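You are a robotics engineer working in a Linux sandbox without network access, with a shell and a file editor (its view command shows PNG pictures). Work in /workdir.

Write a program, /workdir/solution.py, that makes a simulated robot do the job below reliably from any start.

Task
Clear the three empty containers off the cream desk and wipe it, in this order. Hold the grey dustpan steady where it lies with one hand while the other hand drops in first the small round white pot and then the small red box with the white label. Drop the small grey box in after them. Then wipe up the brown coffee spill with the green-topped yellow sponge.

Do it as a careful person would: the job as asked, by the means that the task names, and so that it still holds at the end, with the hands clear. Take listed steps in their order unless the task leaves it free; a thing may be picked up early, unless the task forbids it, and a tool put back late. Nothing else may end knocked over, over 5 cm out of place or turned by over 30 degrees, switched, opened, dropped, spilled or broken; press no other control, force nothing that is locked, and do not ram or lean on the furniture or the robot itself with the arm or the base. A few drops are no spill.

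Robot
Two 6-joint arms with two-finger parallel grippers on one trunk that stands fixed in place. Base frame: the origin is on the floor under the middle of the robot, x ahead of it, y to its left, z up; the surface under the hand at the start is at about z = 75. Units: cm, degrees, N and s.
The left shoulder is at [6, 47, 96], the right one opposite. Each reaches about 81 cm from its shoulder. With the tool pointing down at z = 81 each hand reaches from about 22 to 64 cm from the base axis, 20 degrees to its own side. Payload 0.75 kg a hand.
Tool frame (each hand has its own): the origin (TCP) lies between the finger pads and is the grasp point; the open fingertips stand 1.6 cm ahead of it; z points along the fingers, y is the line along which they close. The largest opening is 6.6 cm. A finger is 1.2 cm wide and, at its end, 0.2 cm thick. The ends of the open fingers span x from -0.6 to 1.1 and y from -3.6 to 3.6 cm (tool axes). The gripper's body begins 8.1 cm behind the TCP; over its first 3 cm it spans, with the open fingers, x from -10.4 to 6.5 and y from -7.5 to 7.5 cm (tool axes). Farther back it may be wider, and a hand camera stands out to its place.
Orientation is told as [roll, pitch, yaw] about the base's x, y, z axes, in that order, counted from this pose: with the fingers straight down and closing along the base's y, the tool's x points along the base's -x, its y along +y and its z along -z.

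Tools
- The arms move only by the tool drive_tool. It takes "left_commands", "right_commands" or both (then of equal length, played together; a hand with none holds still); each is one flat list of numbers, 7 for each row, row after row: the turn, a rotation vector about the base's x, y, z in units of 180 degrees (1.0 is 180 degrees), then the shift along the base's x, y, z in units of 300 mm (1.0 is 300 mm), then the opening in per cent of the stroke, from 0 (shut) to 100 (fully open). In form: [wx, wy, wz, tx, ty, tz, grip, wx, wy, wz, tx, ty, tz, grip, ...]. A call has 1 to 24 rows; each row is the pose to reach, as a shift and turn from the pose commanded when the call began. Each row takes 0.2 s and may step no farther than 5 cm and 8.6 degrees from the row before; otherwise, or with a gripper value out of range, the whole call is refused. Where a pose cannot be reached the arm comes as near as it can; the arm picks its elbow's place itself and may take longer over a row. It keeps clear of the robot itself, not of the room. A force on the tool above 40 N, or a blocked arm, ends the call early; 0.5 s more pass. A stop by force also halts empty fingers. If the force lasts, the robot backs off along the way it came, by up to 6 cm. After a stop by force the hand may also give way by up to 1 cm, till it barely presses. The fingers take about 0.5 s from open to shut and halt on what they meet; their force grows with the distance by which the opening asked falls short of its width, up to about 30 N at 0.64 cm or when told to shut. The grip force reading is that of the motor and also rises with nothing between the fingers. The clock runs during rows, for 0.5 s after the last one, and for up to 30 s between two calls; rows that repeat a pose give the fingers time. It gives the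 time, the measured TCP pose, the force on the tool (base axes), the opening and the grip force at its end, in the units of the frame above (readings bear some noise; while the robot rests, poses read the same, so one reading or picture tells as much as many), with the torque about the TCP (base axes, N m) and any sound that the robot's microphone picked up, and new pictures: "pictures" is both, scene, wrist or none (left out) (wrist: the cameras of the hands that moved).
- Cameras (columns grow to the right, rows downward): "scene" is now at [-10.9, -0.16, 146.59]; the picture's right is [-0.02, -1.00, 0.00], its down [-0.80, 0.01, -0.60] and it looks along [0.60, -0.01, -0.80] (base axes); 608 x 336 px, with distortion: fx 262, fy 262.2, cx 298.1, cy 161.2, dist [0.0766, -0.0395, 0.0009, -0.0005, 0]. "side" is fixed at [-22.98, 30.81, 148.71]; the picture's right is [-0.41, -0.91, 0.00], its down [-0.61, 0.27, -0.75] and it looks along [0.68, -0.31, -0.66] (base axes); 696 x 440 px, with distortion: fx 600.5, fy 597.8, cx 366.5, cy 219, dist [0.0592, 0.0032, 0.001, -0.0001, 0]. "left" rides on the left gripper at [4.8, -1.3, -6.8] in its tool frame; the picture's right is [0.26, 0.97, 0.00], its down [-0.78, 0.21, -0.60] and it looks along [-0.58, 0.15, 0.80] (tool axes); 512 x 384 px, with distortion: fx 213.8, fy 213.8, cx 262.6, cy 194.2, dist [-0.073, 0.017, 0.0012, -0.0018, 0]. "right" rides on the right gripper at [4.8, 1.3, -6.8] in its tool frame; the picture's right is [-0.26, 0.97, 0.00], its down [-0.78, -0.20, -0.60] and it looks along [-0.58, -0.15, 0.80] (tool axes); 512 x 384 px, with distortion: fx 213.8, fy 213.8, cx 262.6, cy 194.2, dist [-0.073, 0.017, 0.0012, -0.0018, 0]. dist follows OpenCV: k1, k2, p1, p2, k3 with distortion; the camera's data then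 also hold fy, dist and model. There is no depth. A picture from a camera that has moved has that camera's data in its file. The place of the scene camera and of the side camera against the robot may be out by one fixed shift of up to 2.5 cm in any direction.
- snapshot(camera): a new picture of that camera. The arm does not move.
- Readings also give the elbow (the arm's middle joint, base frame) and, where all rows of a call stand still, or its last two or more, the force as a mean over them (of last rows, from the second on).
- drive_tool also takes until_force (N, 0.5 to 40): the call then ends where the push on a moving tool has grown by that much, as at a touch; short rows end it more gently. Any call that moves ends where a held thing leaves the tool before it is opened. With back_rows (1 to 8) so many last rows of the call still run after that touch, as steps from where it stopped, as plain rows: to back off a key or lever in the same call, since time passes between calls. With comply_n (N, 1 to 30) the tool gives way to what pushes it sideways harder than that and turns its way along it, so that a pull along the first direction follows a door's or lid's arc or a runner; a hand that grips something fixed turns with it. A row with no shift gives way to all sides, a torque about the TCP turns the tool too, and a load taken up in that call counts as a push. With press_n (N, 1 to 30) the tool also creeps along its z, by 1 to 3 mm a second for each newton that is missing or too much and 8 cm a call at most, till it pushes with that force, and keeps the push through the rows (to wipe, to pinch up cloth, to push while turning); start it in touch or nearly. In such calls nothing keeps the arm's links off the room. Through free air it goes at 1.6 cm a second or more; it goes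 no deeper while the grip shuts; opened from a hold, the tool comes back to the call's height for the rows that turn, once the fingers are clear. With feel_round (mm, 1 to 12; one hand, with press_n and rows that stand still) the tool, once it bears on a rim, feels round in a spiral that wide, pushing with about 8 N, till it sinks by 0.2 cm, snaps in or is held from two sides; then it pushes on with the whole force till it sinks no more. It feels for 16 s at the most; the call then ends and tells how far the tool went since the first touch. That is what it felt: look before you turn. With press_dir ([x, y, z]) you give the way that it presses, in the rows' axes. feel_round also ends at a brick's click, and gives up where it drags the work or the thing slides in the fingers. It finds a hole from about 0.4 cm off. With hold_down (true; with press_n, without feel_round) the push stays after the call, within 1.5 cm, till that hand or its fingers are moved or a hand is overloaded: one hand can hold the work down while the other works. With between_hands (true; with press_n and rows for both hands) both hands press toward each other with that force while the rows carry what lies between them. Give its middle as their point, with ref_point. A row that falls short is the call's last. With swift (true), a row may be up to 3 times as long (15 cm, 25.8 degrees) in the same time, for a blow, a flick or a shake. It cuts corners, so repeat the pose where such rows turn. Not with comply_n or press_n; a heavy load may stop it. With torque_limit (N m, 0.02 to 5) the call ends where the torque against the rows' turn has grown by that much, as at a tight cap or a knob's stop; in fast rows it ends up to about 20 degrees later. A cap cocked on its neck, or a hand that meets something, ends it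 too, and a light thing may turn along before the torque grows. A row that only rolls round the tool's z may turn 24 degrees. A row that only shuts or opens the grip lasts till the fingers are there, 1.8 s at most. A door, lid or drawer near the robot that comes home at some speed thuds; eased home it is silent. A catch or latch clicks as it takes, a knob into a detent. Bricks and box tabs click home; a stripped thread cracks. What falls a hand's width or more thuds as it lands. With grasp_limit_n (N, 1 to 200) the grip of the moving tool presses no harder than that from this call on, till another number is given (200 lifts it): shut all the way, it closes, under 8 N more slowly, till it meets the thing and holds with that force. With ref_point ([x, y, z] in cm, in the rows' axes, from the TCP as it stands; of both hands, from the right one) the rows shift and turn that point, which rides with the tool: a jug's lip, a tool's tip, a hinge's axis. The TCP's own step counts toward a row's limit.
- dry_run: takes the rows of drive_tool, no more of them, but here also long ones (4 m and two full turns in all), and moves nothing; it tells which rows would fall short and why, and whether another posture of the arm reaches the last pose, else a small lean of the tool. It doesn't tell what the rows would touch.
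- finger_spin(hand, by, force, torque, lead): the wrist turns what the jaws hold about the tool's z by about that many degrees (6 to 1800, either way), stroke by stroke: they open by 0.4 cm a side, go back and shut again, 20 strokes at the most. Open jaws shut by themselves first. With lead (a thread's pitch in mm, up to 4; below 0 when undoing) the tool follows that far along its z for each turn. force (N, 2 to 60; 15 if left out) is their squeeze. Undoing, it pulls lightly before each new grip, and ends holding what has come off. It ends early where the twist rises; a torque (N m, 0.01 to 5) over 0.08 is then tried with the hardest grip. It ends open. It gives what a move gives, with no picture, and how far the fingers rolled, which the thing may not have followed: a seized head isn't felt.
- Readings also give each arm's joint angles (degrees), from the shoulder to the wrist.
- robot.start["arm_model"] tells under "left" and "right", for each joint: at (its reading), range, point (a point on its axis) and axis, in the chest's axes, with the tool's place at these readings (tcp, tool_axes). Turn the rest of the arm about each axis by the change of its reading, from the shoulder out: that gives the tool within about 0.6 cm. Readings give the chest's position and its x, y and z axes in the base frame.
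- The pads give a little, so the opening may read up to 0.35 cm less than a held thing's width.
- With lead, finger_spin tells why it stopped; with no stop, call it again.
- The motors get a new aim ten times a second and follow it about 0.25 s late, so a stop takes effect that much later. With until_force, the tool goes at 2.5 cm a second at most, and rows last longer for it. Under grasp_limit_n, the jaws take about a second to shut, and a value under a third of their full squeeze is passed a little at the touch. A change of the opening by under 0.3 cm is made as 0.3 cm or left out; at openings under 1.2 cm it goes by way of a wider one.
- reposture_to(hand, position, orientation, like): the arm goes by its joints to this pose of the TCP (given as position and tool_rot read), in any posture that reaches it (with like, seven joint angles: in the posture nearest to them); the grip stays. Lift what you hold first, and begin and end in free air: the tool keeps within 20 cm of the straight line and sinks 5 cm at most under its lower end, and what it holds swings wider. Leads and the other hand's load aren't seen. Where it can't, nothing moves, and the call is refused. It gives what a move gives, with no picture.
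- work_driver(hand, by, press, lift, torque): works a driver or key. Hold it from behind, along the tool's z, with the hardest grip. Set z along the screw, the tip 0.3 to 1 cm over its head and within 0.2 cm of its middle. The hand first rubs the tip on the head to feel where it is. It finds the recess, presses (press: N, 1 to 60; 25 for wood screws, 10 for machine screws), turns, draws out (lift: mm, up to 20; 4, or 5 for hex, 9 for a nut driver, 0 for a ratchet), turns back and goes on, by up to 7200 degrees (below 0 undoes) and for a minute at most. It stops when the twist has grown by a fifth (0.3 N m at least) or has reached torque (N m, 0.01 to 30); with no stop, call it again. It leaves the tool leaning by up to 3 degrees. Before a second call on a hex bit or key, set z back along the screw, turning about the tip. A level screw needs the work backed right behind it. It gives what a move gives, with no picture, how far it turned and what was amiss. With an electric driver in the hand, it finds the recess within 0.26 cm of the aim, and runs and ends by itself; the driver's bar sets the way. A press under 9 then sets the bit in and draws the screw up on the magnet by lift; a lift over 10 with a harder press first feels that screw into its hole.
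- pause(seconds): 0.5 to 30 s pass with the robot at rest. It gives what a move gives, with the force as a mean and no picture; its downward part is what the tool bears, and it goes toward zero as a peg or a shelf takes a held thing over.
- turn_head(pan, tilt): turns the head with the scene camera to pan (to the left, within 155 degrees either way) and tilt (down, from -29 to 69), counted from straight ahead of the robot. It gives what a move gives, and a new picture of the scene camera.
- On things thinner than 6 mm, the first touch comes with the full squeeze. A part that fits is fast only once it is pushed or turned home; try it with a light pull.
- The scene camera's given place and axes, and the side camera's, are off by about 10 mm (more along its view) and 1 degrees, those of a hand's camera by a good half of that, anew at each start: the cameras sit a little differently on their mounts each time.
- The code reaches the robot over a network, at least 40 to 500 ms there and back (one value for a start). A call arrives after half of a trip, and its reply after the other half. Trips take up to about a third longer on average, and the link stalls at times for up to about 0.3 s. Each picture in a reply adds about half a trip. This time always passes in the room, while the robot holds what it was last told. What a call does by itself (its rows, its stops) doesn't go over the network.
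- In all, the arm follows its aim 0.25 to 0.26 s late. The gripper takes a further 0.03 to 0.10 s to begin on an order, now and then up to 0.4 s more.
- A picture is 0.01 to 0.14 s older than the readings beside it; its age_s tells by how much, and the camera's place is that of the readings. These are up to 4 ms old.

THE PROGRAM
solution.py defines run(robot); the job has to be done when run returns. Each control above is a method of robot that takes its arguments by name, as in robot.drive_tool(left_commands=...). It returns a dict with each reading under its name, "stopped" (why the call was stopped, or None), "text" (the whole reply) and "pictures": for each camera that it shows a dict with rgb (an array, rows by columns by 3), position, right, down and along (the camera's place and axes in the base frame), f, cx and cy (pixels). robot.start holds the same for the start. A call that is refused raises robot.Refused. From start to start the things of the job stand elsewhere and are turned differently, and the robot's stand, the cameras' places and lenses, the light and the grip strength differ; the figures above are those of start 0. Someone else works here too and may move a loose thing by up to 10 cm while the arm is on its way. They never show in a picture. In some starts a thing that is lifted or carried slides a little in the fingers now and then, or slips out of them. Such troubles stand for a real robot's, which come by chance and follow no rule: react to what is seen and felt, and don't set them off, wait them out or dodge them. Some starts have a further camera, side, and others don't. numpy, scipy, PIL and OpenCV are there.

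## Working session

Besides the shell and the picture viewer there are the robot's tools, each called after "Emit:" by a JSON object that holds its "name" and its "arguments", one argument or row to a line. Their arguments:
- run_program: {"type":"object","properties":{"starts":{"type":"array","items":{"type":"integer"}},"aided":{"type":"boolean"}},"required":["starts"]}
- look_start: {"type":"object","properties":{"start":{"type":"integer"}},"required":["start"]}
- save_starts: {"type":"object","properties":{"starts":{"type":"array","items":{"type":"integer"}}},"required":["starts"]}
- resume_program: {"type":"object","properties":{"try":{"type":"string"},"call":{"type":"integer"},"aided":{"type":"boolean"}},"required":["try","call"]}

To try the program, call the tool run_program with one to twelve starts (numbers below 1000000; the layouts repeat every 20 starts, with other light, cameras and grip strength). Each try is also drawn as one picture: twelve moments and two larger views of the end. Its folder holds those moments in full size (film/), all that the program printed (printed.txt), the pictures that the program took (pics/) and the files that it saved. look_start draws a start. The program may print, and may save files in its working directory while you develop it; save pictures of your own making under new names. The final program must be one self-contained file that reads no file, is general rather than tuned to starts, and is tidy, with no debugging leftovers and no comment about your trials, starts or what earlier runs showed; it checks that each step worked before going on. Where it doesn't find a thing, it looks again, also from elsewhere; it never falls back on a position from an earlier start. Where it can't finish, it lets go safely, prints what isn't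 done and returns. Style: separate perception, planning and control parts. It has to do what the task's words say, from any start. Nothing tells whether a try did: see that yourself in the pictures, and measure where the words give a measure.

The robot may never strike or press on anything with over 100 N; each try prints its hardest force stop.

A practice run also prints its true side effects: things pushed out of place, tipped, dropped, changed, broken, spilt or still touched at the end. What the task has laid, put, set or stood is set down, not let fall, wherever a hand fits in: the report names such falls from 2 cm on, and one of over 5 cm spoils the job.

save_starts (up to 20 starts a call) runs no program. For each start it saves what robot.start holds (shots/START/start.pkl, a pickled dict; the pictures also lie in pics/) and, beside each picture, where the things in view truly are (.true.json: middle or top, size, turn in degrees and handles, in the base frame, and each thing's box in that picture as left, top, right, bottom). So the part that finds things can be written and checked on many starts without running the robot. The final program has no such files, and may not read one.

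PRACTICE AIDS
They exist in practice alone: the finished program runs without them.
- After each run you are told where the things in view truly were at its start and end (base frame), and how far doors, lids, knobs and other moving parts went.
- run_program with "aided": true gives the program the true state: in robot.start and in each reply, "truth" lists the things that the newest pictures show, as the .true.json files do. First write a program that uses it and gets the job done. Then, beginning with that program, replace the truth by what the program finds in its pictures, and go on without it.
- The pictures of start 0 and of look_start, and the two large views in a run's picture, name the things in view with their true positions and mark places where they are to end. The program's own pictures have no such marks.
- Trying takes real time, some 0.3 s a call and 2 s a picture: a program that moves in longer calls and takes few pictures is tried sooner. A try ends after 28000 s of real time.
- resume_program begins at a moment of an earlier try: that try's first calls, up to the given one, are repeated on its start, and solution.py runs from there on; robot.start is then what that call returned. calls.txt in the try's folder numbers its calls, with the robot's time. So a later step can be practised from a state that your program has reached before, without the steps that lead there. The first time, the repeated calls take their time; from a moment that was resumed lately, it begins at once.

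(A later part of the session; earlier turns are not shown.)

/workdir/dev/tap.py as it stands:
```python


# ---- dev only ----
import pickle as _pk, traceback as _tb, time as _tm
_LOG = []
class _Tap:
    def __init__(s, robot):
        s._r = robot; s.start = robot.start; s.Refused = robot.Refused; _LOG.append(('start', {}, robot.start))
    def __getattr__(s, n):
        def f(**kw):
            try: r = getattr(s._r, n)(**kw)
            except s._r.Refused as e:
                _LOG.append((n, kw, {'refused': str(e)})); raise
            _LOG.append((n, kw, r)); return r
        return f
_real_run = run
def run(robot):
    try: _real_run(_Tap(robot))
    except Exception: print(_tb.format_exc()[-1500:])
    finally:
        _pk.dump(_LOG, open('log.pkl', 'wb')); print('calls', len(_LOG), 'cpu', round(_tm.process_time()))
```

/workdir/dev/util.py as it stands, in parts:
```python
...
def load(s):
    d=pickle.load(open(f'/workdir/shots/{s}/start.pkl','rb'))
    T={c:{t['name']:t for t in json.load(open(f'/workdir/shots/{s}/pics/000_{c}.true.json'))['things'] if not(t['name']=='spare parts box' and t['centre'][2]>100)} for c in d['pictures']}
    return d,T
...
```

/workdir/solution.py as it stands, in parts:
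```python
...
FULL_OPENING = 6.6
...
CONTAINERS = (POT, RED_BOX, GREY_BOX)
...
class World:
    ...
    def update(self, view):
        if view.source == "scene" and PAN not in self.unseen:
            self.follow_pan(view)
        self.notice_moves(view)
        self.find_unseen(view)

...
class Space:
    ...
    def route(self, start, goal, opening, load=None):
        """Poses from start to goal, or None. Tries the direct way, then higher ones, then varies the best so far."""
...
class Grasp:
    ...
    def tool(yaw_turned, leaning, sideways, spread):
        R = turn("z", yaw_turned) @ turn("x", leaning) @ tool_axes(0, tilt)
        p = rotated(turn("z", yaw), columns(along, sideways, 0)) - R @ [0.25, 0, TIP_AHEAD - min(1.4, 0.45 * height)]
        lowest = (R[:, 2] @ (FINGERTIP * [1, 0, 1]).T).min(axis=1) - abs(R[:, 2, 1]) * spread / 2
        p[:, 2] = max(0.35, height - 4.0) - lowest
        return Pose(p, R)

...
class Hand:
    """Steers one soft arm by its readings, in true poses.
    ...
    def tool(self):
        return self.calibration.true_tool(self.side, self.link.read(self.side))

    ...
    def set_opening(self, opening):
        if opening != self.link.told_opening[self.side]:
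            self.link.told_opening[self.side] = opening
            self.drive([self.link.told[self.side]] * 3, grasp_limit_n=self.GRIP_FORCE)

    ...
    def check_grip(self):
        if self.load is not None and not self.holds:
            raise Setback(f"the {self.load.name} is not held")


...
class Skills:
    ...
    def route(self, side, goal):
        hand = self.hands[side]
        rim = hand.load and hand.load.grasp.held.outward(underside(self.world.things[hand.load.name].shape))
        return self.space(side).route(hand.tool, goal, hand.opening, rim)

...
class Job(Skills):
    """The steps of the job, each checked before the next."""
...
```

```bash
cd /workdir; cat > dev/trouble2.py <<'E'

# ---- practice falls over the pan ----
_init, _travel, T = Job.__init__, Hand.travel, {}
def _i(s, robot):
    _init(s, robot); T.update(rng=np.random.default_rng(int(robot.start["pictures"]["scene"]["f"] * 1000)), left=set(CONTAINERS))
def _t(h, route):
    if h.load is not None and h.load.name in T["left"]:
        T["left"].discard(h.load.name); k = max(2, int(len(route) * T["rng"].uniform(0.6, 1.0))); _travel(h, route[:k]); o = h.link.told_opening[h.side]
        h.set_opening(FULL_OPENING); print("let fall", h.load.name, np.round(h.tool.p, 1))
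        h.set_opening(o); h.check_grip(); route = route[k - 1:]
    _travel(h, route)
Job.__init__, Hand.travel = _i, _t
E
cat src/*.py dev/trouble2.py dev/tap.py > solution.py; python -m py_compile solution.py
```

```text
(no output)
```

Emit:
{"name": "run_program", "arguments": {
  "starts": [207,214,217,213,100,105],
  "aided": true
}}

```text
start 207: the program ran to its end; ended at 356 s after 188 calls; force stops 0; side effects: none; picture: runs/029_start207/film.png
truly, at the start (base frame, cm): dustpan middle [39.8, -16.0, 78.2], turned -8.0 degrees; tablet pot middle [45.6, 7.5, 77.5], turned 93.0 degrees; spare parts box middle [34.1, 3.6, 75.9], turned -112.0 degrees; washer box middle [51.9, 6.0, 76.0], turned 171.0 degrees; sponge middle [49.9, 21.1, 76.6]; alcohol spray bottle trigger middle [34.7, 30.5, 94.5], turned to -0.0 degrees (shut 0.0, open 20.0); alcohol spray bottle middle [35.2, 33.5, 87.0], turned 80.0 degrees; degasser power switch middle [30.0, 44.9, 104.9], turned to -7.0 degrees (shut -7.0, open 7.0); short stack detector power switch middle [30.0, 44.0, 91.8], turned to -7.0 degrees (shut -7.0, open 7.0); short stack detector zero key middle [30.3, 48.0, 93.6], slid to -0.0 (shut 0.0, open 0.3); printer power switch middle [61.1, -0.5, 119.8], turned to 7.0 degrees (shut -7.0, open 7.0); short stack pump power switch middle [30.0, 44.0, 78.2], turned to -7.0 degrees (shut -7.0, open 7.0); short stack pump test key middle [30.3, 48.0, 80.0], slid to -0.0 (shut 0.0, open 0.3); printer paper tray middle [70.3, 11.5, 117.4], slid to 0.0 (shut 0.0, open 17.0); short stack pump run key middle [30.3, 48.0, 77.8], slid to -0.0 (shut 0.0, open 0.3); spare parts box middle [70.0, -9.5, 118.5], turned -90.0 degrees
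truly, at the end (base frame, cm): dustpan middle [39.7, -15.7, 78.2], turned -9.0 degrees; tablet pot middle [48.7, -9.4, 77.1], turned -22.0 degrees; spare parts box middle [44.6, -18.3, 76.3], turned -172.0 degrees; washer box middle [43.7, -8.3, 76.4], turned 146.0 degrees; sponge middle [50.6, 20.3, 76.6]; alcohol spray bottle trigger middle [34.7, 30.5, 94.5], turned to -0.0 degrees (shut 0.0, open 20.0); short stack detector power switch middle [30.0, 44.0, 91.8], turned to -7.0 degrees (shut -7.0, open 7.0); alcohol spray bottle middle [35.2, 33.5, 87.0], turned 80.0 degrees; computer power key middle [45.9, -49.5, 85.0], slid to -0.0 (shut 0.0, open 0.3); short stack detector door middle [31.1, 63.3, 95.1], turned to 0.0 degrees (shut 0.0, open 115.0); spare leak tray middle [54.1, 53.0, 110.9], turned -129.0 degrees
truly, parts that move: alcohol spray bottle trigger turns from 0 (shut) to 20 (open) degrees: -0 at the start, -0 to -0 on the way, -0 at the end; degasser power switch turns from -7 (shut) to 7 (open) degrees: -7 at the start, -7 to -7 on the way, -7 at the end; short stack detector power switch turns from -7 (shut) to 7 (open) degrees: -7 at the start, -7 to -7 on the way, -7 at the end; short stack detector zero key slides from 0 (shut) to 3 (open) mm: -0 at the start, -0 to -0 on the way, -0 at the end; printer power switch turns from -7 (shut) to 7 (open) degrees: 7 at the start, 7 to 7 on the way, 7 at the end; short stack pump power switch turns from -7 (shut) to 7 (open) degrees: -7 at the start, -7 to -7 on the way, -7 at the end; short stack pump test key slides from 0 (shut) to 3 (open) mm: -0 at the start, -0 to -0 on the way, -0 at the end; printer paper tray slides from 0 (shut) to 170 (open) mm: 0 at the start, 0 to 0 on the way, 0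 at the end
let fall white pot [49.2 -4.5 88.1]
Setback: the white pot is not held.
let fall red box [ 45.2 -18.5  88.6]
Setback: the red box is not held.
let fall grey box [44.2 -7.9 88.6]
Setback: the grey box is not held.
Done.
calls 189 cpu 43

start 214: the program ran to its end; ended at 328 s after 207 calls; force stops 2, the hardest at 40 N; side effects: none; picture: runs/029_start214/film.png
truly, at the start (base frame, cm): dustpan middle [37.0, -21.0, 78.2], turned 9.0 degrees; tablet pot middle [48.2, 5.8, 77.5], turned -146.0 degrees; spare parts box middle [36.8, 0.2, 75.9], turned -84.0 degrees; washer box middle [63.3, 17.7, 76.0], turned 50.0 degrees; sponge middle [49.6, 16.5, 76.6]; alcohol spray bottle trigger middle [39.7, 30.5, 94.5], turned to -0.0 degrees (shut 0.0, open 20.0); alcohol spray bottle middle [40.2, 33.5, 87.0], turned 80.0 degrees; short stack detector power switch middle [35.0, 44.0, 91.8], turned to -7.0 degrees (shut -7.0, open 7.0); degasser power switch middle [35.0, 44.9, 104.9], turned to -7.0 degrees (shut -7.0, open 7.0); short stack detector zero key middle [35.3, 48.0, 93.6], slid to -0.0 (shut 0.0, open 0.3); short stack detector lamp key middle [35.3, 48.0, 91.4], slid to -0.0 (shut 0.0, open 0.3); short stack pump power switch middle [35.0, 44.0, 78.2], turned to -7.0 degrees (shut -7.0, open 7.0); printer power switch middle [66.1, -0.5, 119.8], turned to 7.0 degrees (shut -7.0, open 7.0); short stack pump test key middle [35.3, 48.0, 80.0], slid to -0.0 (shut 0.0, open 0.3); short stack pump run key middle [35.3, 48.0, 77.8], slid to -0.0 (shut 0.0, open 0.3); desk drawer middle [45.3, -4.5, 61.0], slid to 0.0 (shut 0.0, open 30.0)
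truly, at the end (base frame, cm): dustpan middle [36.9, -20.8, 78.2], turned 11.0 degrees; tablet pot middle [40.3, -10.7, 77.1], turned 120.0 degrees; spare parts box middle [44.7, -15.6, 76.3], turned -57.0 degrees; washer box middle [40.8, -17.8, 76.4], turned 34.0 degrees; sponge middle [50.2, 16.1, 76.6]; degasser power switch middle [35.0, 44.9, 104.9], turned to -7.0 degrees (shut -7.0, open 7.0); alcohol spray bottle trigger middle [39.7, 30.5, 94.5], turned to -0.0 degrees (shut 0.0, open 20.0); short stack detector power switch middle [35.0, 44.0, 91.8], turned to -7.0 degrees (shut -7.0, open 7.0); alcohol spray bottle middle [40.2, 33.5, 87.0], turned 80.0 degrees; short stack detector door middle [36.1, 63.3, 95.1], turned to 0.0 degrees (shut 0.0, open 115.0); short stack pump power switch middle [35.0, 44.0, 78.2], turned to -7.0 degrees (shut -7.0, open 7.0)
truly, parts that move: alcohol spray bottle trigger turns from 0 (shut) to 20 (open) degrees: -0 at the start, -0 to -0 on the way, -0 at the end; short stack detector power switch turns from -7 (shut) to 7 (open) degrees: -7 at the start, -7 to -7 on the way, -7 at the end; degasser power switch turns from -7 (shut) to 7 (open) degrees: -7 at the start, -7 to -7 on the way, -7 at the end; short stack detector zero key slides from 0 (shut) to 3 (open) mm: -0 at the start, -0 to -0 on the way, -0 at the end; short stack detector lamp key slides from 0 (shut) to 3 (open) mm: -0 at the start, -0 to -0 on the way, -0 at the end; short stack pump power switch turns from -7 (shut) to 7 (open) degrees: -7 at the start, -7 to -7 on the way, -7 at the end; printer power switch turns from -7 (shut) to 7 (open) degrees: 7 at the start, 7 to 7 on the way, 7 at the end; short stack pump test key slides from 0 (shut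) to 3 (open) mm: -0 at the start, -0 to -0 on the way, -0 at the end
let fall white pot [42.6 -7.  88.1]
Setback: the white pot is not held.
let fall red box [40.2 -7.5 88.7]
Setback: the red box is not held.
Setback: stopped in row 4 (left hand): the force on the tool passed its limit at 40 N (the readings are from after the stop); the commanded pose is now the measured one.
let fall grey box [ 40.8 -16.8  89.9]
Setback: the grey box is not held.
Done.
calls 208 cpu 38

start 217: the program ran to its end; ended at 390 s after 211 calls; force stops 0; side effects: none; picture: runs/029_start217/film.png
truly, at the start (base frame, cm): dustpan middle [41.5, -17.0, 78.2], turned -155.0 degrees; tablet pot middle [45.6, 7.7, 77.5], turned -80.0 degrees; spare parts box middle [31.1, 7.1, 75.9], turned -56.0 degrees; washer box middle [62.5, 7.0, 76.0], turned -17.0 degrees; sponge middle [49.1, 19.7, 76.6]; alcohol spray bottle trigger middle [39.7, 30.5, 94.5], turned to -0.0 degrees (shut 0.0, open 20.0); degasser power switch middle [35.0, 44.9, 104.9], turned to -7.0 degrees (shut -7.0, open 7.0); alcohol spray bottle middle [40.2, 33.5, 87.0], turned 80.0 degrees; short stack detector power switch middle [35.0, 44.0, 91.8], turned to -7.0 degrees (shut -7.0, open 7.0); short stack detector zero key middle [35.3, 48.0, 93.6], slid to -0.0 (shut 0.0, open 0.3); short stack detector lamp key middle [35.3, 48.0, 91.4], slid to -0.0 (shut 0.0, open 0.3); printer power switch middle [66.1, -0.5, 119.8], turned to 7.0 degrees (shut -7.0, open 7.0); short stack pump power switch middle [35.0, 44.0, 78.2], turned to -7.0 degrees (shut -7.0, open 7.0); short stack pump test key middle [35.3, 48.0, 80.0], slid to -0.0 (shut 0.0, open 0.3); desk drawer middle [45.3,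 -4.5, 61.0], slid to 0.0 (shut 0.0, open 30.0); short stack pump run key middle [35.3, 48.0, 77.8], slid to -0.0 (shut 0.0, open 0.3)
truly, at the end (base frame, cm): dustpan middle [41.5, -16.9, 78.2], turned -155.0 degrees; tablet pot middle [38.8, -16.3, 77.1], turned 172.0 degrees; spare parts box middle [33.4, -12.8, 76.3], turned -44.0 degrees; washer box middle [39.2, -24.0, 76.4], turned -25.0 degrees; sponge middle [49.5, 20.4, 76.6]; degasser power switch middle [35.0, 44.9, 104.9], turned to -7.0 degrees (shut -7.0, open 7.0); alcohol spray bottle trigger middle [39.7, 30.5, 94.5], turned to -0.0 degrees (shut 0.0, open 20.0); short stack detector power switch middle [35.0, 44.0, 91.8], turned to -7.0 degrees (shut -7.0, open 7.0); alcohol spray bottle middle [40.2, 33.5, 87.0], turned 80.0 degrees; short stack detector door middle [36.1, 63.3, 95.1], turned to 0.0 degrees (shut 0.0, open 115.0)
truly, parts that move: alcohol spray bottle trigger turns from 0 (shut) to 20 (open) degrees: -0 at the start, -0 to -0 on the way, -0 at the end; degasser power switch turns from -7 (shut) to 7 (open) degrees: -7 at the start, -7 to -7 on the way, -7 at the end; short stack detector power switch turns from -7 (shut) to 7 (open) degrees: -7 at the start, -7 to -7 on the way, -7 at the end; short stack detector zero key slides from 0 (shut) to 3 (open) mm: -0 at the start, -0 to -0 on the way, -0 at the end; short stack detector lamp key slides from 0 (shut) to 3 (open) mm: -0 at the start, -0 to -0 on the way, -0 at the end; printer power switch turns from -7 (shut) to 7 (open) degrees: 7 at the start, 7 to 7 on the way, 7 at the end; short stack pump power switch turns from -7 (shut) to 7 (open) degrees: -7 at the start, -7 to -7 on the way, -7 at the end; short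 stack pump test key slides from 0 (shut) to 3 (open) mm: -0 at the start, -0 to -0 on the way, -0 at the end
Setback: the white pot is not held.
Setback: the white pot is not where it was.
let fall white pot [34.8 -9.4 87.9]
Setback: the white pot is not held.
let fall red box [32.9 -8.6 88.8]
Setback: the red box is not held.
let fall grey box [44.9 -8.2 88.3]
Setback: the grey box is not held.
Done.
calls 212 cpu 44

start 213: the program ran to its end; ended at 299 s after 174 calls; force stops 0; side effects: none; picture: runs/029_start213/film.png
truly, at the start (base frame, cm): dustpan middle [34.3, -16.9, 78.2], turned -27.0 degrees; tablet pot middle [50.4, 7.4, 77.5], turned 109.0 degrees; spare parts box middle [32.4, 7.2, 75.9], turned 47.0 degrees; washer box middle [57.4, 10.1, 76.0], turned 111.0 degrees; sponge middle [45.1, 16.0, 76.6]; alcohol spray bottle trigger middle [34.7, 30.5, 94.5], turned to -0.0 degrees (shut 0.0, open 20.0); alcohol spray bottle middle [35.2, 33.5, 87.0], turned 80.0 degrees; short stack detector power switch middle [30.0, 44.0, 91.8], turned to -7.0 degrees (shut -7.0, open 7.0); degasser power switch middle [30.0, 44.9, 104.9], turned to -7.0 degrees (shut -7.0, open 7.0); short stack detector zero key middle [30.3, 48.0, 93.6], slid to -0.0 (shut 0.0, open 0.3); short stack detector lamp key middle [30.3, 48.0, 91.4], slid to -0.0 (shut 0.0, open 0.3); printer power switch middle [61.1, -0.5, 119.8], turned to 7.0 degrees (shut -7.0, open 7.0); short stack pump power switch middle [30.0, 44.0, 78.2], turned to -7.0 degrees (shut -7.0, open 7.0); short stack pump test key middle [30.3, 48.0, 80.0], slid to -0.0 (shut 0.0, open 0.3); printer paper tray middle [70.3, 11.5, 117.4], slid to 0.0 (shut 0.0, open 17.0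); short stack pump run key middle [30.3, 48.0, 77.8], slid to -0.0 (shut 0.0, open 0.3)
truly, at the end (base frame, cm): dustpan middle [34.2, -17.2, 78.2], turned -27.0 degrees; tablet pot middle [38.7, -20.6, 77.1], turned 98.0 degrees; spare parts box middle [39.5, -14.9, 76.3], turned -89.0 degrees; washer box middle [45.1, -13.3, 77.4], turned 153.0 degrees; sponge middle [45.7, 15.5, 76.6]; alcohol spray bottle trigger middle [34.7, 30.5, 94.5], turned to -0.0 degrees (shut 0.0, open 20.0); short stack detector power switch middle [30.0, 44.0, 91.8], turned to -7.0 degrees (shut -7.0, open 7.0); short stack detector zero key middle [30.3, 48.0, 93.6], slid to -0.0 (shut 0.0, open 0.3); short stack detector lamp key middle [30.3, 48.0, 91.4], slid to -0.0 (shut 0.0, open 0.3); alcohol spray bottle middle [35.2, 33.5, 87.0], turned 80.0 degrees; short stack detector door middle [31.1, 63.3, 95.1], turned to 0.0 degrees (shut 0.0, open 115.0); computer power key middle [45.9, -49.5, 85.0], slid to -0.0 (shut 0.0, open 0.3); short stack pump power switch middle [30.0, 44.0, 78.2], turned to -7.0 degrees (shut -7.0, open 7.0); spare leak tray middle [54.1, 53.0, 110.9], turned -129.0 degrees; interface board case middle [46.0, 67.5, 108.5], turned -86.0 degrees
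truly, parts that move: alcohol spray bottle trigger turns from 0 (shut) to 20 (open) degrees: -0 at the start, -0 to -0 on the way, -0 at the end; short stack detector power switch turns from -7 (shut) to 7 (open) degrees: -7 at the start, -7 to -7 on the way, -7 at the end; degasser power switch turns from -7 (shut) to 7 (open) degrees: -7 at the start, -7 to -7 on the way, -7 at the end; short stack detector zero key slides from 0 (shut) to 3 (open) mm: -0 at the start, -0 to -0 on the way, -0 at the end; short stack detector lamp key slides from 0 (shut) to 3 (open) mm: -0 at the start, -0 to -0 on the way, -0 at the end; printer power switch turns from -7 (shut) to 7 (open) degrees: 7 at the start, 7 to 7 on the way, 7 at the end; short stack pump power switch turns from -7 (shut) to 7 (open) degrees: -7 at the start, -7 to -7 on the way, -7 at the end; short stack pump test key slides from 0 (shut) to 3 (open) mm: -0 at the start, -0 to -0 on the way, -0 at the end
let fall white pot [43.4 -6.4 88.4]
Setback: the white pot is not held.
let fall red box [39.9 -8.1 89.8]
Setback: the red box is not held.
let fall grey box [ 46.4 -10.3  87.7]
Setback: the grey box is not held.
Done.
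calls 175 cpu 36

start 100: the program ran to its end; ended at 481 s after 265 calls; force stops 0; side effects: none; picture: runs/029_start100/film.png
truly, at the start (base frame, cm): dustpan middle [38.1, -11.5, 78.2], turned 22.0 degrees; tablet pot middle [52.7, 19.8, 77.5], turned 110.0 degrees; spare parts box middle [29.8, 15.0, 75.9], turned -107.0 degrees; washer box middle [59.7, 22.6, 76.0], turned -170.0 degrees; sponge middle [49.3, 28.0, 76.6]; alcohol spray bottle trigger middle [39.7, 40.5, 94.5], turned to -0.0 degrees (shut 0.0, open 20.0); degasser power switch middle [35.0, 54.9, 104.9], turned to -7.0 degrees (shut -7.0, open 7.0); short stack detector power switch middle [35.0, 54.0, 91.8], turned to -7.0 degrees (shut -7.0, open 7.0); short stack detector zero key middle [35.3, 58.0, 93.6], slid to -0.0 (shut 0.0, open 0.3); alcohol spray bottle middle [40.2, 43.5, 87.0], turned 80.0 degrees; short stack detector lamp key middle [35.3, 58.0, 91.4], slid to -0.0 (shut 0.0, open 0.3); spare leak tray middle [59.1, 63.0, 110.9], turned -129.0 degrees; short stack pump power switch middle [35.0, 54.0, 78.2], turned to -7.0 degrees (shut -7.0, open 7.0); short stack pump test key middle [35.3, 58.0, 80.0], slid to -0.0 (shut 0.0, open 0.3); short stack pump run key middle [35.3, 58.0, 77.8], slid to -0.0 (shut 0.0, open 0.3); short stack detector door middle [36.1, 73.3, 95.1], turned to 0.0 degrees (shut 0.0, open 115.0)
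truly, at the end (base frame, cm): dustpan middle [38.0, -12.0, 78.2], turned 22.0 degrees; tablet pot middle [41.8, -9.5, 77.1], turned 93.0 degrees; spare parts box middle [40.4, -4.8, 77.8], turned -104.0 degrees; washer box middle [46.2, -14.0, 76.4], turned 150.0 degrees; sponge middle [50.1, 27.6, 76.6]; alcohol spray bottle trigger middle [39.7, 40.5, 94.5], turned to -0.0 degrees (shut 0.0, open 20.0); short stack detector power switch middle [35.0, 54.0, 91.8], turned to -7.0 degrees (shut -7.0, open 7.0); computer power key middle [50.9, -39.5, 85.0], slid to -0.0 (shut 0.0, open 0.3); alcohol spray bottle middle [40.2, 43.5, 87.0], turned 80.0 degrees
truly, parts that move: alcohol spray bottle trigger turns from 0 (shut) to 20 (open) degrees: -0 at the start, -0 to -0 on the way, -0 at the end; degasser power switch turns from -7 (shut) to 7 (open) degrees: -7 at the start, -7 to -7 on the way, -7 at the end; short stack detector power switch turns from -7 (shut) to 7 (open) degrees: -7 at the start, -7 to -7 on the way, -7 at the end; short stack detector zero key slides from 0 (shut) to 3 (open) mm: -0 at the start, -0 to -0 on the way, -0 at the end; short stack detector lamp key slides from 0 (shut) to 3 (open) mm: -0 at the start, -0 to -0 on the way, -0 at the end; short stack pump power switch turns from -7 (shut) to 7 (open) degrees: -7 at the start, -7 to -7 on the way, -7 at the end; short stack pump test key slides from 0 (shut) to 3 (open) mm: -0 at the start, -0 to -0 on the way, -0 at the end; short stack pump run key slides from 0 (shut) to 3 (open) mm: -0 at the start, -0 to -0 on the way, -0 at the end
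let fall white pot [48.5  5.5 88.1]
Setback: the white pot is not held.
Setback: the white pot is not held.
Setback: the white pot is not where it was.
Setback: the white pot is not where it was.
let fall red box [41.7 -6.1 89.1]
Setback: the red box is not held.
let fall grey box [53.9  3.3 88.1]
Setback: the grey box is not held.
Done.
calls 266 cpu 59

start 105: the program ran to its end; ended at 226 s after 139 calls; force stops 0; side effects: none; picture: runs/029_start105/film.png
truly, at the start (base frame, cm): dustpan middle [37.3, -16.6, 78.2], turned 169.0 degrees; tablet pot middle [41.1, 11.1, 77.5], turned -72.0 degrees; spare parts box middle [22.9, 8.1, 75.9], turned 103.0 degrees; washer box middle [52.4, 3.4, 76.0], turned -106.0 degrees; sponge middle [50.8, 12.9, 76.6]; alcohol spray bottle trigger middle [34.7, 30.5, 94.5], turned to -0.0 degrees (shut 0.0, open 20.0); degasser power switch middle [30.0, 44.9, 104.9], turned to -7.0 degrees (shut -7.0, open 7.0); alcohol spray bottle middle [35.2, 33.5, 87.0], turned 80.0 degrees; short stack detector power switch middle [30.0, 44.0, 91.8], turned to -7.0 degrees (shut -7.0, open 7.0); short stack detector zero key middle [30.3, 48.0, 93.6], slid to -0.0 (shut 0.0, open 0.3); short stack detector lamp key middle [30.3, 48.0, 91.4], slid to -0.0 (shut 0.0, open 0.3); printer power switch middle [61.1, -0.5, 119.8], turned to 7.0 degrees (shut -7.0, open 7.0); short stack pump power switch middle [30.0, 44.0, 78.2], turned to -7.0 degrees (shut -7.0, open 7.0); short stack pump test key middle [30.3, 48.0, 80.0], slid to -0.0 (shut 0.0, open 0.3); printer paper tray middle [70.3, 11.5, 117.4], slid to 0.0 (shut 0.0, open 17.0); short stack pump run key middle [30.3, 48.0, 77.8], slid to -0.0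 (shut 0.0, open 0.3)
truly, at the end (base frame, cm): dustpan middle [37.1, -16.4, 78.2], turned 168.0 degrees; tablet pot middle [28.0, -10.2, 77.1], turned -51.0 degrees; spare parts box middle [32.8, -6.4, 76.3], turned 161.0 degrees; washer box middle [37.7, -12.7, 76.3], turned -153.0 degrees; sponge middle [51.1, 12.2, 76.6]; alcohol spray bottle trigger middle [34.7, 30.5, 94.5], turned to -0.0 degrees (shut 0.0, open 20.0); short stack detector power switch middle [30.0, 44.0, 91.8], turned to -7.0 degrees (shut -7.0, open 7.0); alcohol spray bottle middle [35.2, 33.5, 87.0], turned 80.0 degrees; short stack detector door middle [31.0, 63.3, 95.1], turned to 0.0 degrees (shut 0.0, open 115.0); computer power key middle [45.9, -49.5, 85.0], slid to -0.0 (shut 0.0, open 0.3); spare leak tray middle [54.1, 53.0, 110.9], turned -129.0 degrees
truly, parts that move: alcohol spray bottle trigger turns from 0 (shut) to 20 (open) degrees: -0 at the start, -0 to -0 on the way, -0 at the end; degasser power switch turns from -7 (shut) to 7 (open) degrees: -7 at the start, -7 to -7 on the way, -7 at the end; short stack detector power switch turns from -7 (shut) to 7 (open) degrees: -7 at the start, -7 to -7 on the way, -7 at the end; short stack detector zero key slides from 0 (shut) to 3 (open) mm: -0 at the start, -0 to -0 on the way, -0 at the end; short stack detector lamp key slides from 0 (shut) to 3 (open) mm: -0 at the start, -0 to -0 on the way, -0 at the end; printer power switch turns from -7 (shut) to 7 (open) degrees: 7 at the start, 7 to 7 on the way, 7 at the end; short stack pump power switch turns from -7 (shut) to 7 (open) degrees: -7 at the start, -7 to -7 on the way, -7 at the end; short stack pump test key slides from 0 (shut) to 3 (open) mm: -0 at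 the start, -0 to -0 on the way, -0 at the end
let fall white pot [34.9 -5.2 88.4]
Setback: the white pot is not held.
let fall red box [31.6 -6.6 88.6]
Setback: the red box is not held.
let fall grey box [ 38.3 -13.4  86.9]
Setback: the grey box is not held.
Done.
calls 140 cpu 32
```

```bash
cd /workdir && ls && cat build.sh && wc -l src/* && export OMP_NUM_THREADS=1 OPENBLAS_NUM_THREADS=1 && ls -d */ && cat dev/trace.py | head -40
```

```text
__pycache__
build.sh
data
dev
pics
runs
shots
solution.py
src
start0
summ.py
view
#!/bin/sh
cd /workdir
cat src/*.py > solution.py
[ "$1" = trouble ] && cat dev/trouble.py >> solution.py
[ "$1" = final ] || cat dev/tap.py >> solution.py
python -m py_compile solution.py && python -m pyflakes solution.py 2>/dev/null
awk 'length>120{print FILENAME": "FNR}' src/*.py
true
   129 src/0_head.py
   592 src/1_percept.py
   151 src/2_calib.py
   219 src/3_world.py
   547 src/4_plan.py
   176 src/5_control.py
   429 src/6_job.py
  2243 total
__pycache__/
data/
dev/
pics/
runs/
shots/
src/
start0/
view/
"""python dev/trace.py RUN... : replay with the run's own source; writes RUN/trace.txt, view sheets and benchmark data"""
import sys; sys.path.insert(0,'/workdir/dev')
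from rp import *
import io,contextlib,inspect
def one(a):
    S=module(rundir(a)); fake=Fake(log(a)); V=instrument(S,fake); out={}; oi=S.View.__init__; of=S.Skills.framed; oc=S.Link._call
    def init(s,pic,*x,**k): oi(s,pic,*x,**k); s.pic=pic; s.truth=dict(fake.truth)
    def framed(j,v):
        v=of(j,v); out[v.call]=dict(run=a,call=v.call,pic=v.pic,source=v.source,camera=(v.camera.p,v.camera.R),hidden=v.hidden>0.5,truth=v.truth,corner=j.world.corner,held=[h.load.name for h in j.hands.values() if h.load]); return v
    def call(s,side,rows,opt):
        try: return oc(s,side,rows,opt)
        finally:
            if fake.i<len(fake.L):
                r=s.readings; rd=s.read(side); t=rows[-1]; f=r[side+'_force']; fr=sys._getframe(); st=[]
                while fr: st.append(fr.f_code.co_name); fr=fr.f_back
                st=[x for x in st[1:st.index('persist') if 'persist' in st else st.index('leave') if 'leave' in st else 6] if x not in('drive','<lambda>','raise_command','follow','step','travel')][:2]
                print(f"{fake.i:3d} {side[0]} n{len(rows):2d} t{r['t']:4.0f} {rd.p[0]:5.1f} {rd.p[1]:5.1f} {rd.p[2]:5.1f} lag {rd.p[0]-t.p[0]:4.1f} {rd.p[1]-t.p[1]:4.1f} {rd.p[2]-t.p[2]:4.1f} F {f[0]:.0f} {f[1]:.0f} {f[2]:.0f} op {r[side+'_opening']:.2f} g{r[side+'_grip_force']:.0f} {'<'.join(st)} {'OUT' if 'out of reach' in r['text'] else ''} {(r['stopped'] or '')[11:65]}")
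    S.View.__init__=init; S.Skills.framed=framed; S.Link._call=call
    with open(rundir(a)+'/trace.txt','w') as f, contextlib.redirect_stdout(f):
        try: S.run(fake)
        except End as e: print('END',e)
    os.makedirs(rundir(a)+'/marked',exist_ok=True)
    for v,im in zip(V,pictures(S,V)): cv2.imwrite(rundir(a)+f'/marked/{v.call:03d}.jpg',im)
    if fake.truth: pickle.dump(list(out.values()),open(f'/workdir/data/{a}.pkl','wb'))
    return a,open(rundir(a)+'/trace.txt').read().count('END')
if __name__=='__main__':
    from multiprocessing import Pool
    runs=[]
    for a in sys.argv[1:]: runs+=[a] if '.' in a else [f'{a}.{d.split("start")[-1]}' for d in sorted(glob.glob(f'/workdir/runs/{int(a):03d}_*'))]
    with Pool(2,maxtasksperchild=1) as p: print('diverged:',[a for a,e in p.map(one,runs,1) if e])
```

```bash
cd /workdir && export OMP_NUM_THREADS=1 OPENBLAS_NUM_THREADS=1 && ls runs | tail -10; ls runs/029_*217; python dev/trace.py 29.217 29.214 2>&1 | tail -5; head -120 runs/029_*217/trace.txt
```

```text
027_start217
028_start114
028_start207
028_start214
029_start100
029_start105
029_start207
029_start213
029_start214
029_start217
calls.txt
film
film.png
log.pkl
pics
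printed.txt
solution.py
diverged: []
  1 l n 2 t   1  31.4  16.3 112.5 lag -0.1  0.1  0.2 F -11 12 -11 op 6.60 g0 rise<survey  
  2 r n 6 t   3  33.0 -12.7 112.6 lag -0.0 -0.1  0.3 F -13 -18 -16 op 6.60 g0 rise<survey  
  3 l n12 t   6  18.5  32.2 114.5 lag  0.3 -0.2  0.3 F 6 -9 7 op 6.60 g0 _t<go  
  4 r n12 t  10  25.1 -35.0 113.8 lag  0.5  0.3  0.6 F 11 7 9 op 6.60 g0 _t<go  
[5] place scene dustp e-0.9,+1.0,-0.0,-0 s0.76 c1.00  
[5] place scene spray e-1.0,+0.4,-0.0,+0 s0.80 c1.00  
[5] place scene red b e-0.7,+0.6,-0.0,+0 s0.78 c1.00  
[5] place scene spong e-1.2,+0.1,-0.0,-1 s0.99 c1.00  
[5] place scene grey  e-1.5,+0.3,-0.0,+9 s0.65 c1.00  
[5] place scene white e-1.4,+0.5,-0.0,+0 s0.80 c1.00  
  6 l n15 t  16  46.2  13.1 101.3 lag -0.3  0.0  0.1 F -23 18 -10 op 6.60 g0 _t<go  
  8 l n 8 t  19  44.0  14.4  88.6 lag -0.3  0.5 -1.6 F 16 -12 -2 op 6.60 g0 _t<go  
 10 l n 8 t  22  45.3  12.6  95.5 lag -0.2  0.4  0.0 F -18 16 -5 op 6.60 g0 _t<go  
 12 l n10 t  25  35.1  -8.4  91.3 lag  0.0  0.3  0.3 F 2 -2 7 op 6.60 g0 _t<go  
 14 l n19 t  30  18.2  32.3 114.2 lag  0.0 -0.2  0.0 F -0 -4 -8 op 6.60 g0 _t<go  
 15 r n 9 t  33  36.0 -19.3 101.7 lag -0.3 -0.4  0.4 F -11 -12 -5 op 6.60 g0 _t<go  
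 17 r n 8 t  36  36.1 -20.5  90.0 lag -0.2 -0.0 -0.1 F 9 9 1 op 6.60 g0 _t<go  
 19 r n 8 t  39  38.8 -18.6  95.8 lag -0.2 -0.3  0.3 F -14 -12 -4 op 6.60 g0 _t<go  
 21 r n 9 t  42  41.6   2.2  90.9 lag -0.3 -0.4 -0.1 F -12 -17 1 op 6.60 g0 _t<go  
 23 r n18 t  47  24.8 -35.1 113.2 lag  0.2  0.2  0.0 F 2 3 -7 op 6.60 g0 _t<go  
[23] BA 1.8s white e+0.5,+0.0,+0.0,+0 | grey  e+0.8,-0.2,+0.0,-1 | spong e+0.7,+0.0,+0.0,-0 | dustp e+0.7,-0.1,+0.0,-0 | red b e+0.6,+0.3,+0.0,-1
    5du:0.17 5re:0.10 5sp:0.07 5gr:0.19 5wh:0.10 7re:0.04 7sp:0.02 7gr:0.05 7wh:0.05 9sp:0.02 9gr:0.04 11sp:0.02 11gr:0.04 11wh:0.05 13du:0.06 16du:0.06 16re:0.31 18du:0.03 18gr:0.07 20du:0.03 20sp:0.04 20gr:0.05 20wh:0.51 22sp:0.03 22gr:0.05 22wh:0.04
    scene [-0.1 -0.3  1.4] [0.3 0.2 0. ]
    left [0.2 0.  0.1] [ 0.4 -0.7  1. ] [ 0.5  0.4 -0.1] [ 1.9  0.2 -0.7]
    right [0.1 0.2 0.1] [-0.3 -0.3 -0.4] [ 0.2 -0.7 -0.1] [-1.7  1.   0.7]
[23] BA 1.7s white e+0.5,+0.0,+0.0,+0 | grey  e+0.7,-0.2,+0.0,-1 | spong e+0.6,+0.0,+0.0,-0 | dustp e+0.6,-0.1,+0.0,-0 | red b e+0.5,+0.2,+0.0,-1
    5du:0.16 5re:0.10 5sp:0.07 5gr:0.19 5wh:0.10 7re:0.04 7sp:0.02 7gr:0.05 7wh:0.06 9sp:0.02 9gr:0.04 11sp:0.02 11gr:0.04 11wh:0.05 13du:0.06 16du:0.06 16re:0.33 18du:0.03 18gr:0.07 20du:0.03 20sp:0.04 20gr:0.05 22sp:0.03 22gr:0.05 22wh:0.04
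    scene [-0.1 -0.4  1.3] [0.4 0.1 0. ]
    left [0.2 0.  0. ] [ 0.4 -0.7  1. ] [ 0.5  0.3 -0.1] [ 1.8  0.2 -0.6]
    right [0.1 0.2 0.1] [-0.3 -0.4 -0.4] [ 0.1 -0.6 -0.1] [-1.7  1.   0.7]
[23] BA 1.7s white e+0.4,-0.0,+0.0,+0 | grey  e+0.6,-0.1,+0.0,-0 | spong e+0.5,+0.0,+0.0,-0 | dustp e+0.5,-0.1,+0.0,-0 | red b e+0.5,+0.1,+0.0,-2
    5du:0.14 5re:0.11 5sp:0.07 5gr:0.18 5wh:0.11 7re:0.05 7sp:0.02 7gr:0.05 7wh:0.05 9sp:0.02 9gr:0.05 11sp:0.02 11gr:0.04 11wh:0.04 13du:0.04 16du:0.04 16re:0.13 18du:0.03 18gr:0.06 20du:0.03 20sp:0.04 20gr:0.05 20wh:0.57 22sp:0.03 22gr:0.05 22wh:0.04
    scene [-0.4 -0.6  0.9] [ 0.6  0.  -0.1]
    left [ 0.2 -0.  -0. ] [ 0.4 -0.8  0.9] [ 0.4  0.2 -0.2] [ 1.9  0.2 -0.4]
    right [0.  0.1 0.1] [-0.5  0.2 -0.6] [-0.  -0.5 -0.1] [-1.7  0.5  0.6]
[23] BA 1.6s white e+0.3,-0.0,+0.0,+0 | grey  e+0.5,-0.1,+0.0,-0 | spong e+0.4,-0.0,+0.0,-0 | dustp e+0.5,-0.0,+0.0,+0 | red b e+0.4,+0.1,+0.0,-1
    5du:0.14 5re:0.11 5sp:0.07 5gr:0.18 5wh:0.12 7re:0.05 7sp:0.02 7gr:0.05 7wh:0.05 9sp:0.02 9gr:0.05 11sp:0.02 11gr:0.04 11wh:0.04 13du:0.05 16du:0.04 16re:0.13 18du:0.03 18gr:0.06 20du:0.03 20sp:0.04 20gr:0.05 22sp:0.02 22gr:0.05 22wh:0.03
    scene [-0.5 -0.7  0.9] [ 0.6 -0.1 -0.1]
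    left [ 0.2 -0.  -0. ] [ 0.4 -0.7  0.9] [ 0.4  0.2 -0.2] [ 1.9  0.2 -0.4]
    right [0.  0.1 0. ] [-0.5  0.1 -0.6] [-0.  -0.5 -0.1] [-1.7  0.5  0.7]
 26 r n16 t  70  52.6 -12.9  90.2 lag -0.1 -0.3  0.1 F -28 -18 -4 op 6.60 g0 _t<go  
 29 r n 1 t  72  52.9 -12.3  87.7 lag  0.0 -0.1  0.6 F 6 3 6 op 6.60 g0 descend<take  
 30 r n 1 t  73  52.5 -12.3  85.9 lag -0.1 -0.1  0.6 F 6 4 5 op 6.60 g0 descend<take  
 31 r n 1 t  74  52.6 -12.3  84.7 lag -0.1 -0.2  0.5 F 6 2 6 op 6.60 g0 descend<take  
 32 r n 1 t  75  52.6 -12.2  84.4 lag -0.0 -0.2  0.5 F 3 1 5 op 6.60 g0 descend<take  
 35 r n 1 t  77  52.6 -12.1  82.7 lag  0.0 -0.2  0.5 F 6 4 5 op 6.60 g0 descend<take  
 36 r n 1 t  78  52.5 -12.0  81.4 lag -0.0 -0.3  0.5 F 7 3 6 op 6.60 g0 descend<take  
 37 r n 1 t  79  52.0 -12.0  79.8 lag -0.4 -0.4  0.0 F -22 -15 3 op 6.60 g0 descend<take  
 38 r n 1 t  80  52.4 -11.8  79.8 lag -0.4 -0.3 -0.1 F -4 -4 3 op 6.60 g0 descend<take  
 39 r n 3 t  84  52.6 -11.7  79.8 lag -0.2 -0.2 -0.1 F 12 9 4 op 2.34 g10 set_opening<grip  
 40 r n 1 t  85  52.6 -11.7  79.8 lag -0.2 -0.2 -0.6 F 14 9 1 op 2.34 g11 hold_pan<clear  
 41 l n16 t  89  43.5   8.7  88.1 lag -0.4  0.6  0.0 F -10 13 2 op 6.60 g0 _t<go  
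[42] close left white pot ('white e+0.2,-0.0,-0.3,+0', 'vs exp', array([-0.05,  0.03, -0.27]), 0.0)
 43 l n 1 t  90  44.1   8.0  84.8 lag -0.5  0.5  0.0 F -11 13 2 op 6.60 g0 descend<take  
 44 l n 1 t  91  44.5   7.9  83.6 lag -0.6  0.4 -0.0 F -10 12 4 op 6.60 g0 descend<take  
 45 l n 1 t  92  44.7   7.9  82.6 lag -0.6  0.4  0.1 F -9 10 4 op 6.60 g0 descend<take  
 46 l n 1 t  93  44.9   8.0  82.1 lag -0.5  0.4  0.1 F -11 12 2 op 6.60 g0 descend<take  
[47] close left white pot ('white e+0.5,-0.0,-0.5,+0', 'vs exp', array([ 0.24, -0.02, -0.18]), 0.0)
 48 l n 1 t  95  45.3   7.9  80.2 lag -0.6  0.4  0.0 F -10 11 4 op 6.60 g0 descend<take  
 49 l n 1 t  96  45.7   7.8  79.0 lag -0.6  0.5  0.0 F -10 11 6 op 6.60 g0 descend<take  
 50 l n 1 t  96  46.0   7.8  78.0 lag -0.6  0.5  0.1 F -11 11 4 op 6.60 g0 descend<take  
 51 l n 1 t  98  46.1   7.7  77.6 lag -0.5  0.5  0.1 F -11 12 6 op 6.60 g0 descend<take  
 52 l n 3 t 100  46.3   7.7  77.6 lag -0.4  0.5  0.1 F -12 14 4 op 3.22 g10 set_opening<grip  
 53 l n 6 t 103  46.2   7.9  86.5 lag -0.5  0.7 -2.3 F -4 6 -0 op 1.27 g0 rise<clear  row 6 (left hand): the held thing left the tool; the c
Setback: the white pot is not held.
 54 l n 3 t 105  46.2   7.9  86.5 lag  0.0  0.0 -0.4 F -4 6 -1 op 6.60 g0 set_opening<recover  
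[55] place scene white e+0.3,-0.2,-0.0,+0 s0.91 c1.00 (5.0, 3.4, 3.4) 
 57 l n16 t 110  18.5  31.9 114.7 lag  0.6 -0.5  0.3 F 3 -2 -8 op 6.60 g0 _t<go  
 59 l n13 t 114  40.2  14.6  93.3 lag -0.1  0.0  0.3 F -12 10 -0 op 6.60 g0 _t<go  
 61 l n11 t 118  44.1  10.5  93.9 lag  0.2 -0.0  0.2 F -19 17 -5 op 6.60 g0 _t<go  
 63 l n19 t 123  42.8  11.6  92.0 lag  0.2 -0.1 -1.6 F 20 -17 0 op 6.60 g0 _t<go  
[64] place left white e+0.4,-0.2,-0.0,+0 s0.81 c1.00 (5.0, 3.4, 3.4) 
 65 l n24 t 132  43.6  11.1  88.2 lag -0.0 -0.1  0.3 F -17 12 1 op 6.60 g0 _t<go  
 66 l n 3 t 133  43.6  11.0  87.6 lag -0.0 -0.1  0.2 F -16 10 1 op 6.60 g0 _t<go  
[67] close left white pot None
Setback: the white pot is not where it was.
[68] place scene white e+0.7,-0.7,-0.0,+0 s0.91 c1.00 (5.0, 3.4, 3.4) 
 70 l n18 t 140  18.5  31.9 114.5 lag  0.5 -0.5  0.2 F 4 -1 -7 op 6.60 g0 _t<go  
 72 l n13 t 144  40.6  14.1  93.3 lag -0.1  0.1  0.3 F -11 10 -1 op 6.60 g0 _t<go  
 74 l n11 t 147  44.5   9.9  93.8 lag  0.2 -0.0  0.2 F -18 17 -5 op 6.60 g0 _t<go  
 76 l n19 t 152  43.2  11.2  92.0 lag  0.2 -0.1 -1.7 F 20 -18 2 op 6.60 g0 _t<go  
 78 l n10 t 159  41.1  12.2  86.1 lag -0.1  0.0 -1.3 F 13 -13 -4 op 6.60 g0 _t<go  
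[79] close left white pot ('white e+0.6,-0.0,-0.1,+0', 'vs exp', array([ 0.16,  0.  , -0.11]), 2.2)
 80 l n 1 t 160  41.9  11.7  86.2 lag  0.2 -0.1  0.6 F 3 -2 4 op 6.60 g0 descend<take  
 81 l n 1 t 161  41.7  11.8  83.3 lag  0.2  0.0  0.7 F -2 3 5 op 6.60 g0 descend<take  
 82 l n 1 t 162  41.7  11.7  81.6 lag -0.1  0.2  0.3 F -9 11 4 op 6.60 g0 descend<take  
 83 l n 1 t 163  42.0  11.4  81.6 lag -0.1  0.2  0.3 F -8 10 4 op 6.60 g0 descend<take  
[84] close left white pot ('white e+0.5,-0.1,-0.2,+0', 'vs exp', array([-0.06, -0.08, -0.14]), 4.7)
 85 l n 1 t 165  42.1  11.2  79.9 lag -0.1  0.3  0.4 F -8 11 5 op 6.60 g0 descend<take  
 86 l n 1 t 166  42.3  10.9  78.6 lag -0.2  0.2  0.4 F -10 9 5 op 6.60 g0 descend<take  
 87 l n 1 t 167  42.5  10.7  77.4 lag -0.2  0.1  0.3 F -9 9 5 op 6.60 g0 descend<take  
 88 l n 1 t 168  42.6  10.7  77.2 lag -0.2  0.1  0.3 F -9 8 6 op 6.60 g0 descend<take  
 89 l n 3 t 171  42.7  10.7  77.2 lag -0.1  0.1  0.4 F -4 3 4 op 3.28 g11 set_opening<grip  
 90 l n 6 t 173  42.5  10.9  86.6 lag -0.2  0.3 -1.9 F 1 0 -9 op 3.28 g11 rise<clear  
 91 l n 9 t 175  34.6  -9.3  88.1 lag  0.1  0.1 -0.1 F -12 25 -3 op 3.28 g11 _t<go  
 92 l n 3 t 178  34.6  -9.3  88.1 lag  0.2  0.1 -0.2 F 3 -6 1 op 6.58 g0 set_opening<_t  
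let fall white pot [34.8 -9.4 87.9]
 93 l n 3 t 182  34.6  -9.4  88.2 lag  0.1  0.1 -0.1 F 3 -6 1 op 0.00 g8 set_opening<_t  
Setback: the white pot is not held.
 94 l n 3 t 184  34.6  -9.3  88.2 lag  0.1  0.1 -0.1 F -5 10 -2 op 6.60 g0 set_opening<recover  
[95] place scene white e-1.8,-0.4,+0.3,+0 s0.85 c0.93  
 98 l n 9 t 190  30.9   8.8  86.5 lag -0.1 -0.0 -1.0 F 9 -16 -3 op 6.60 g0 _t<go  
[99] close left red box ('red b e+0.4,-0.2,-0.1,+1', 'vs exp', array([-0.  , -0.31, -0.08]), 2.2)
100 l n 1 t 192  31.5   8.1  86.3 lag  0.2 -0.2  0.9 F 2 -2 7 op 6.60 g0 descend<take  
101 l n 1 t 193  31.3   8.2  83.2 lag  0.2 -0.1  0.9 F 0 -1 7 op 6.60 g0 descend<take  
102 l n 1 t 194  31.2   8.2  81.7 lag  0.1  0.2  0.6 F -4 9 4 op 6.60 g0 descend<take  
103 l n 1 t 195  31.3   8.0  81.6 lag -0.1  0.2  0.5 F -6 8 5 op 6.60 g0 descend<take  
[104] close left red box ('red b e+0.4,-0.2,-0.1,+1', 'vs exp', array([-0.02,  0.02, -0.  ]), 0.1)
105 l n 1 t 196  31.6   7.7  79.9 lag -0.1  0.3  0.5 F -7 12 3 op 6.60 g0 descend<take  
106 l n 1 t 197  31.6   7.6  78.8 lag -0.1  0.3  0.5 F -7 10 5 op 6.60 g0 descend<take  
107 l n 1 t 198  31.7   7.3  77.5 lag -0.1  0.3  0.5 F -7 9 6 op 6.60 g0 descend<take  
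108 l n 1 t 199  31.9   7.3  77.3 lag -0.0  0.2  0.5 F -5 10 7 op 6.60 g0 descend<take  
109 l n 3 t 202  32.0   7.1  77.3 lag  0.1  0.1  0.5 F -2 4 5 op 3.41 g10 set_opening<grip  
110 l n 6 t 204  31.8   7.4  87.1 lag -0.1  0.3 -1.5 F 1 0 -9 op 3.41 g10 rise<clear  
111 l n 7 t 206  32.7  -8.4  89.0 lag  0.3  0.1  0.0 F -8 20 0 op 3.41 g10 _t<go  
112 l n 3 t 208  32.7  -8.5  89.0 lag  0.3  0.0  0.0 F -3 11 2 op 6.60 g0 set_opening<_t  
let fall red box [32.9 -8.6 88.8]
113 l n 3 t 213  32.6  -8.5  89.1 lag  0.2 -0.0  0.0 F -2 6 2 op 0.00 g16 set_opening<_t  
Setback: the red box is not held.
114 l n 3 t 215  32.6  -8.5  89.0 lag  0.2 -0.0  0.0 F -0 0 0 op 6.58 g0 set_opening<recover  
```

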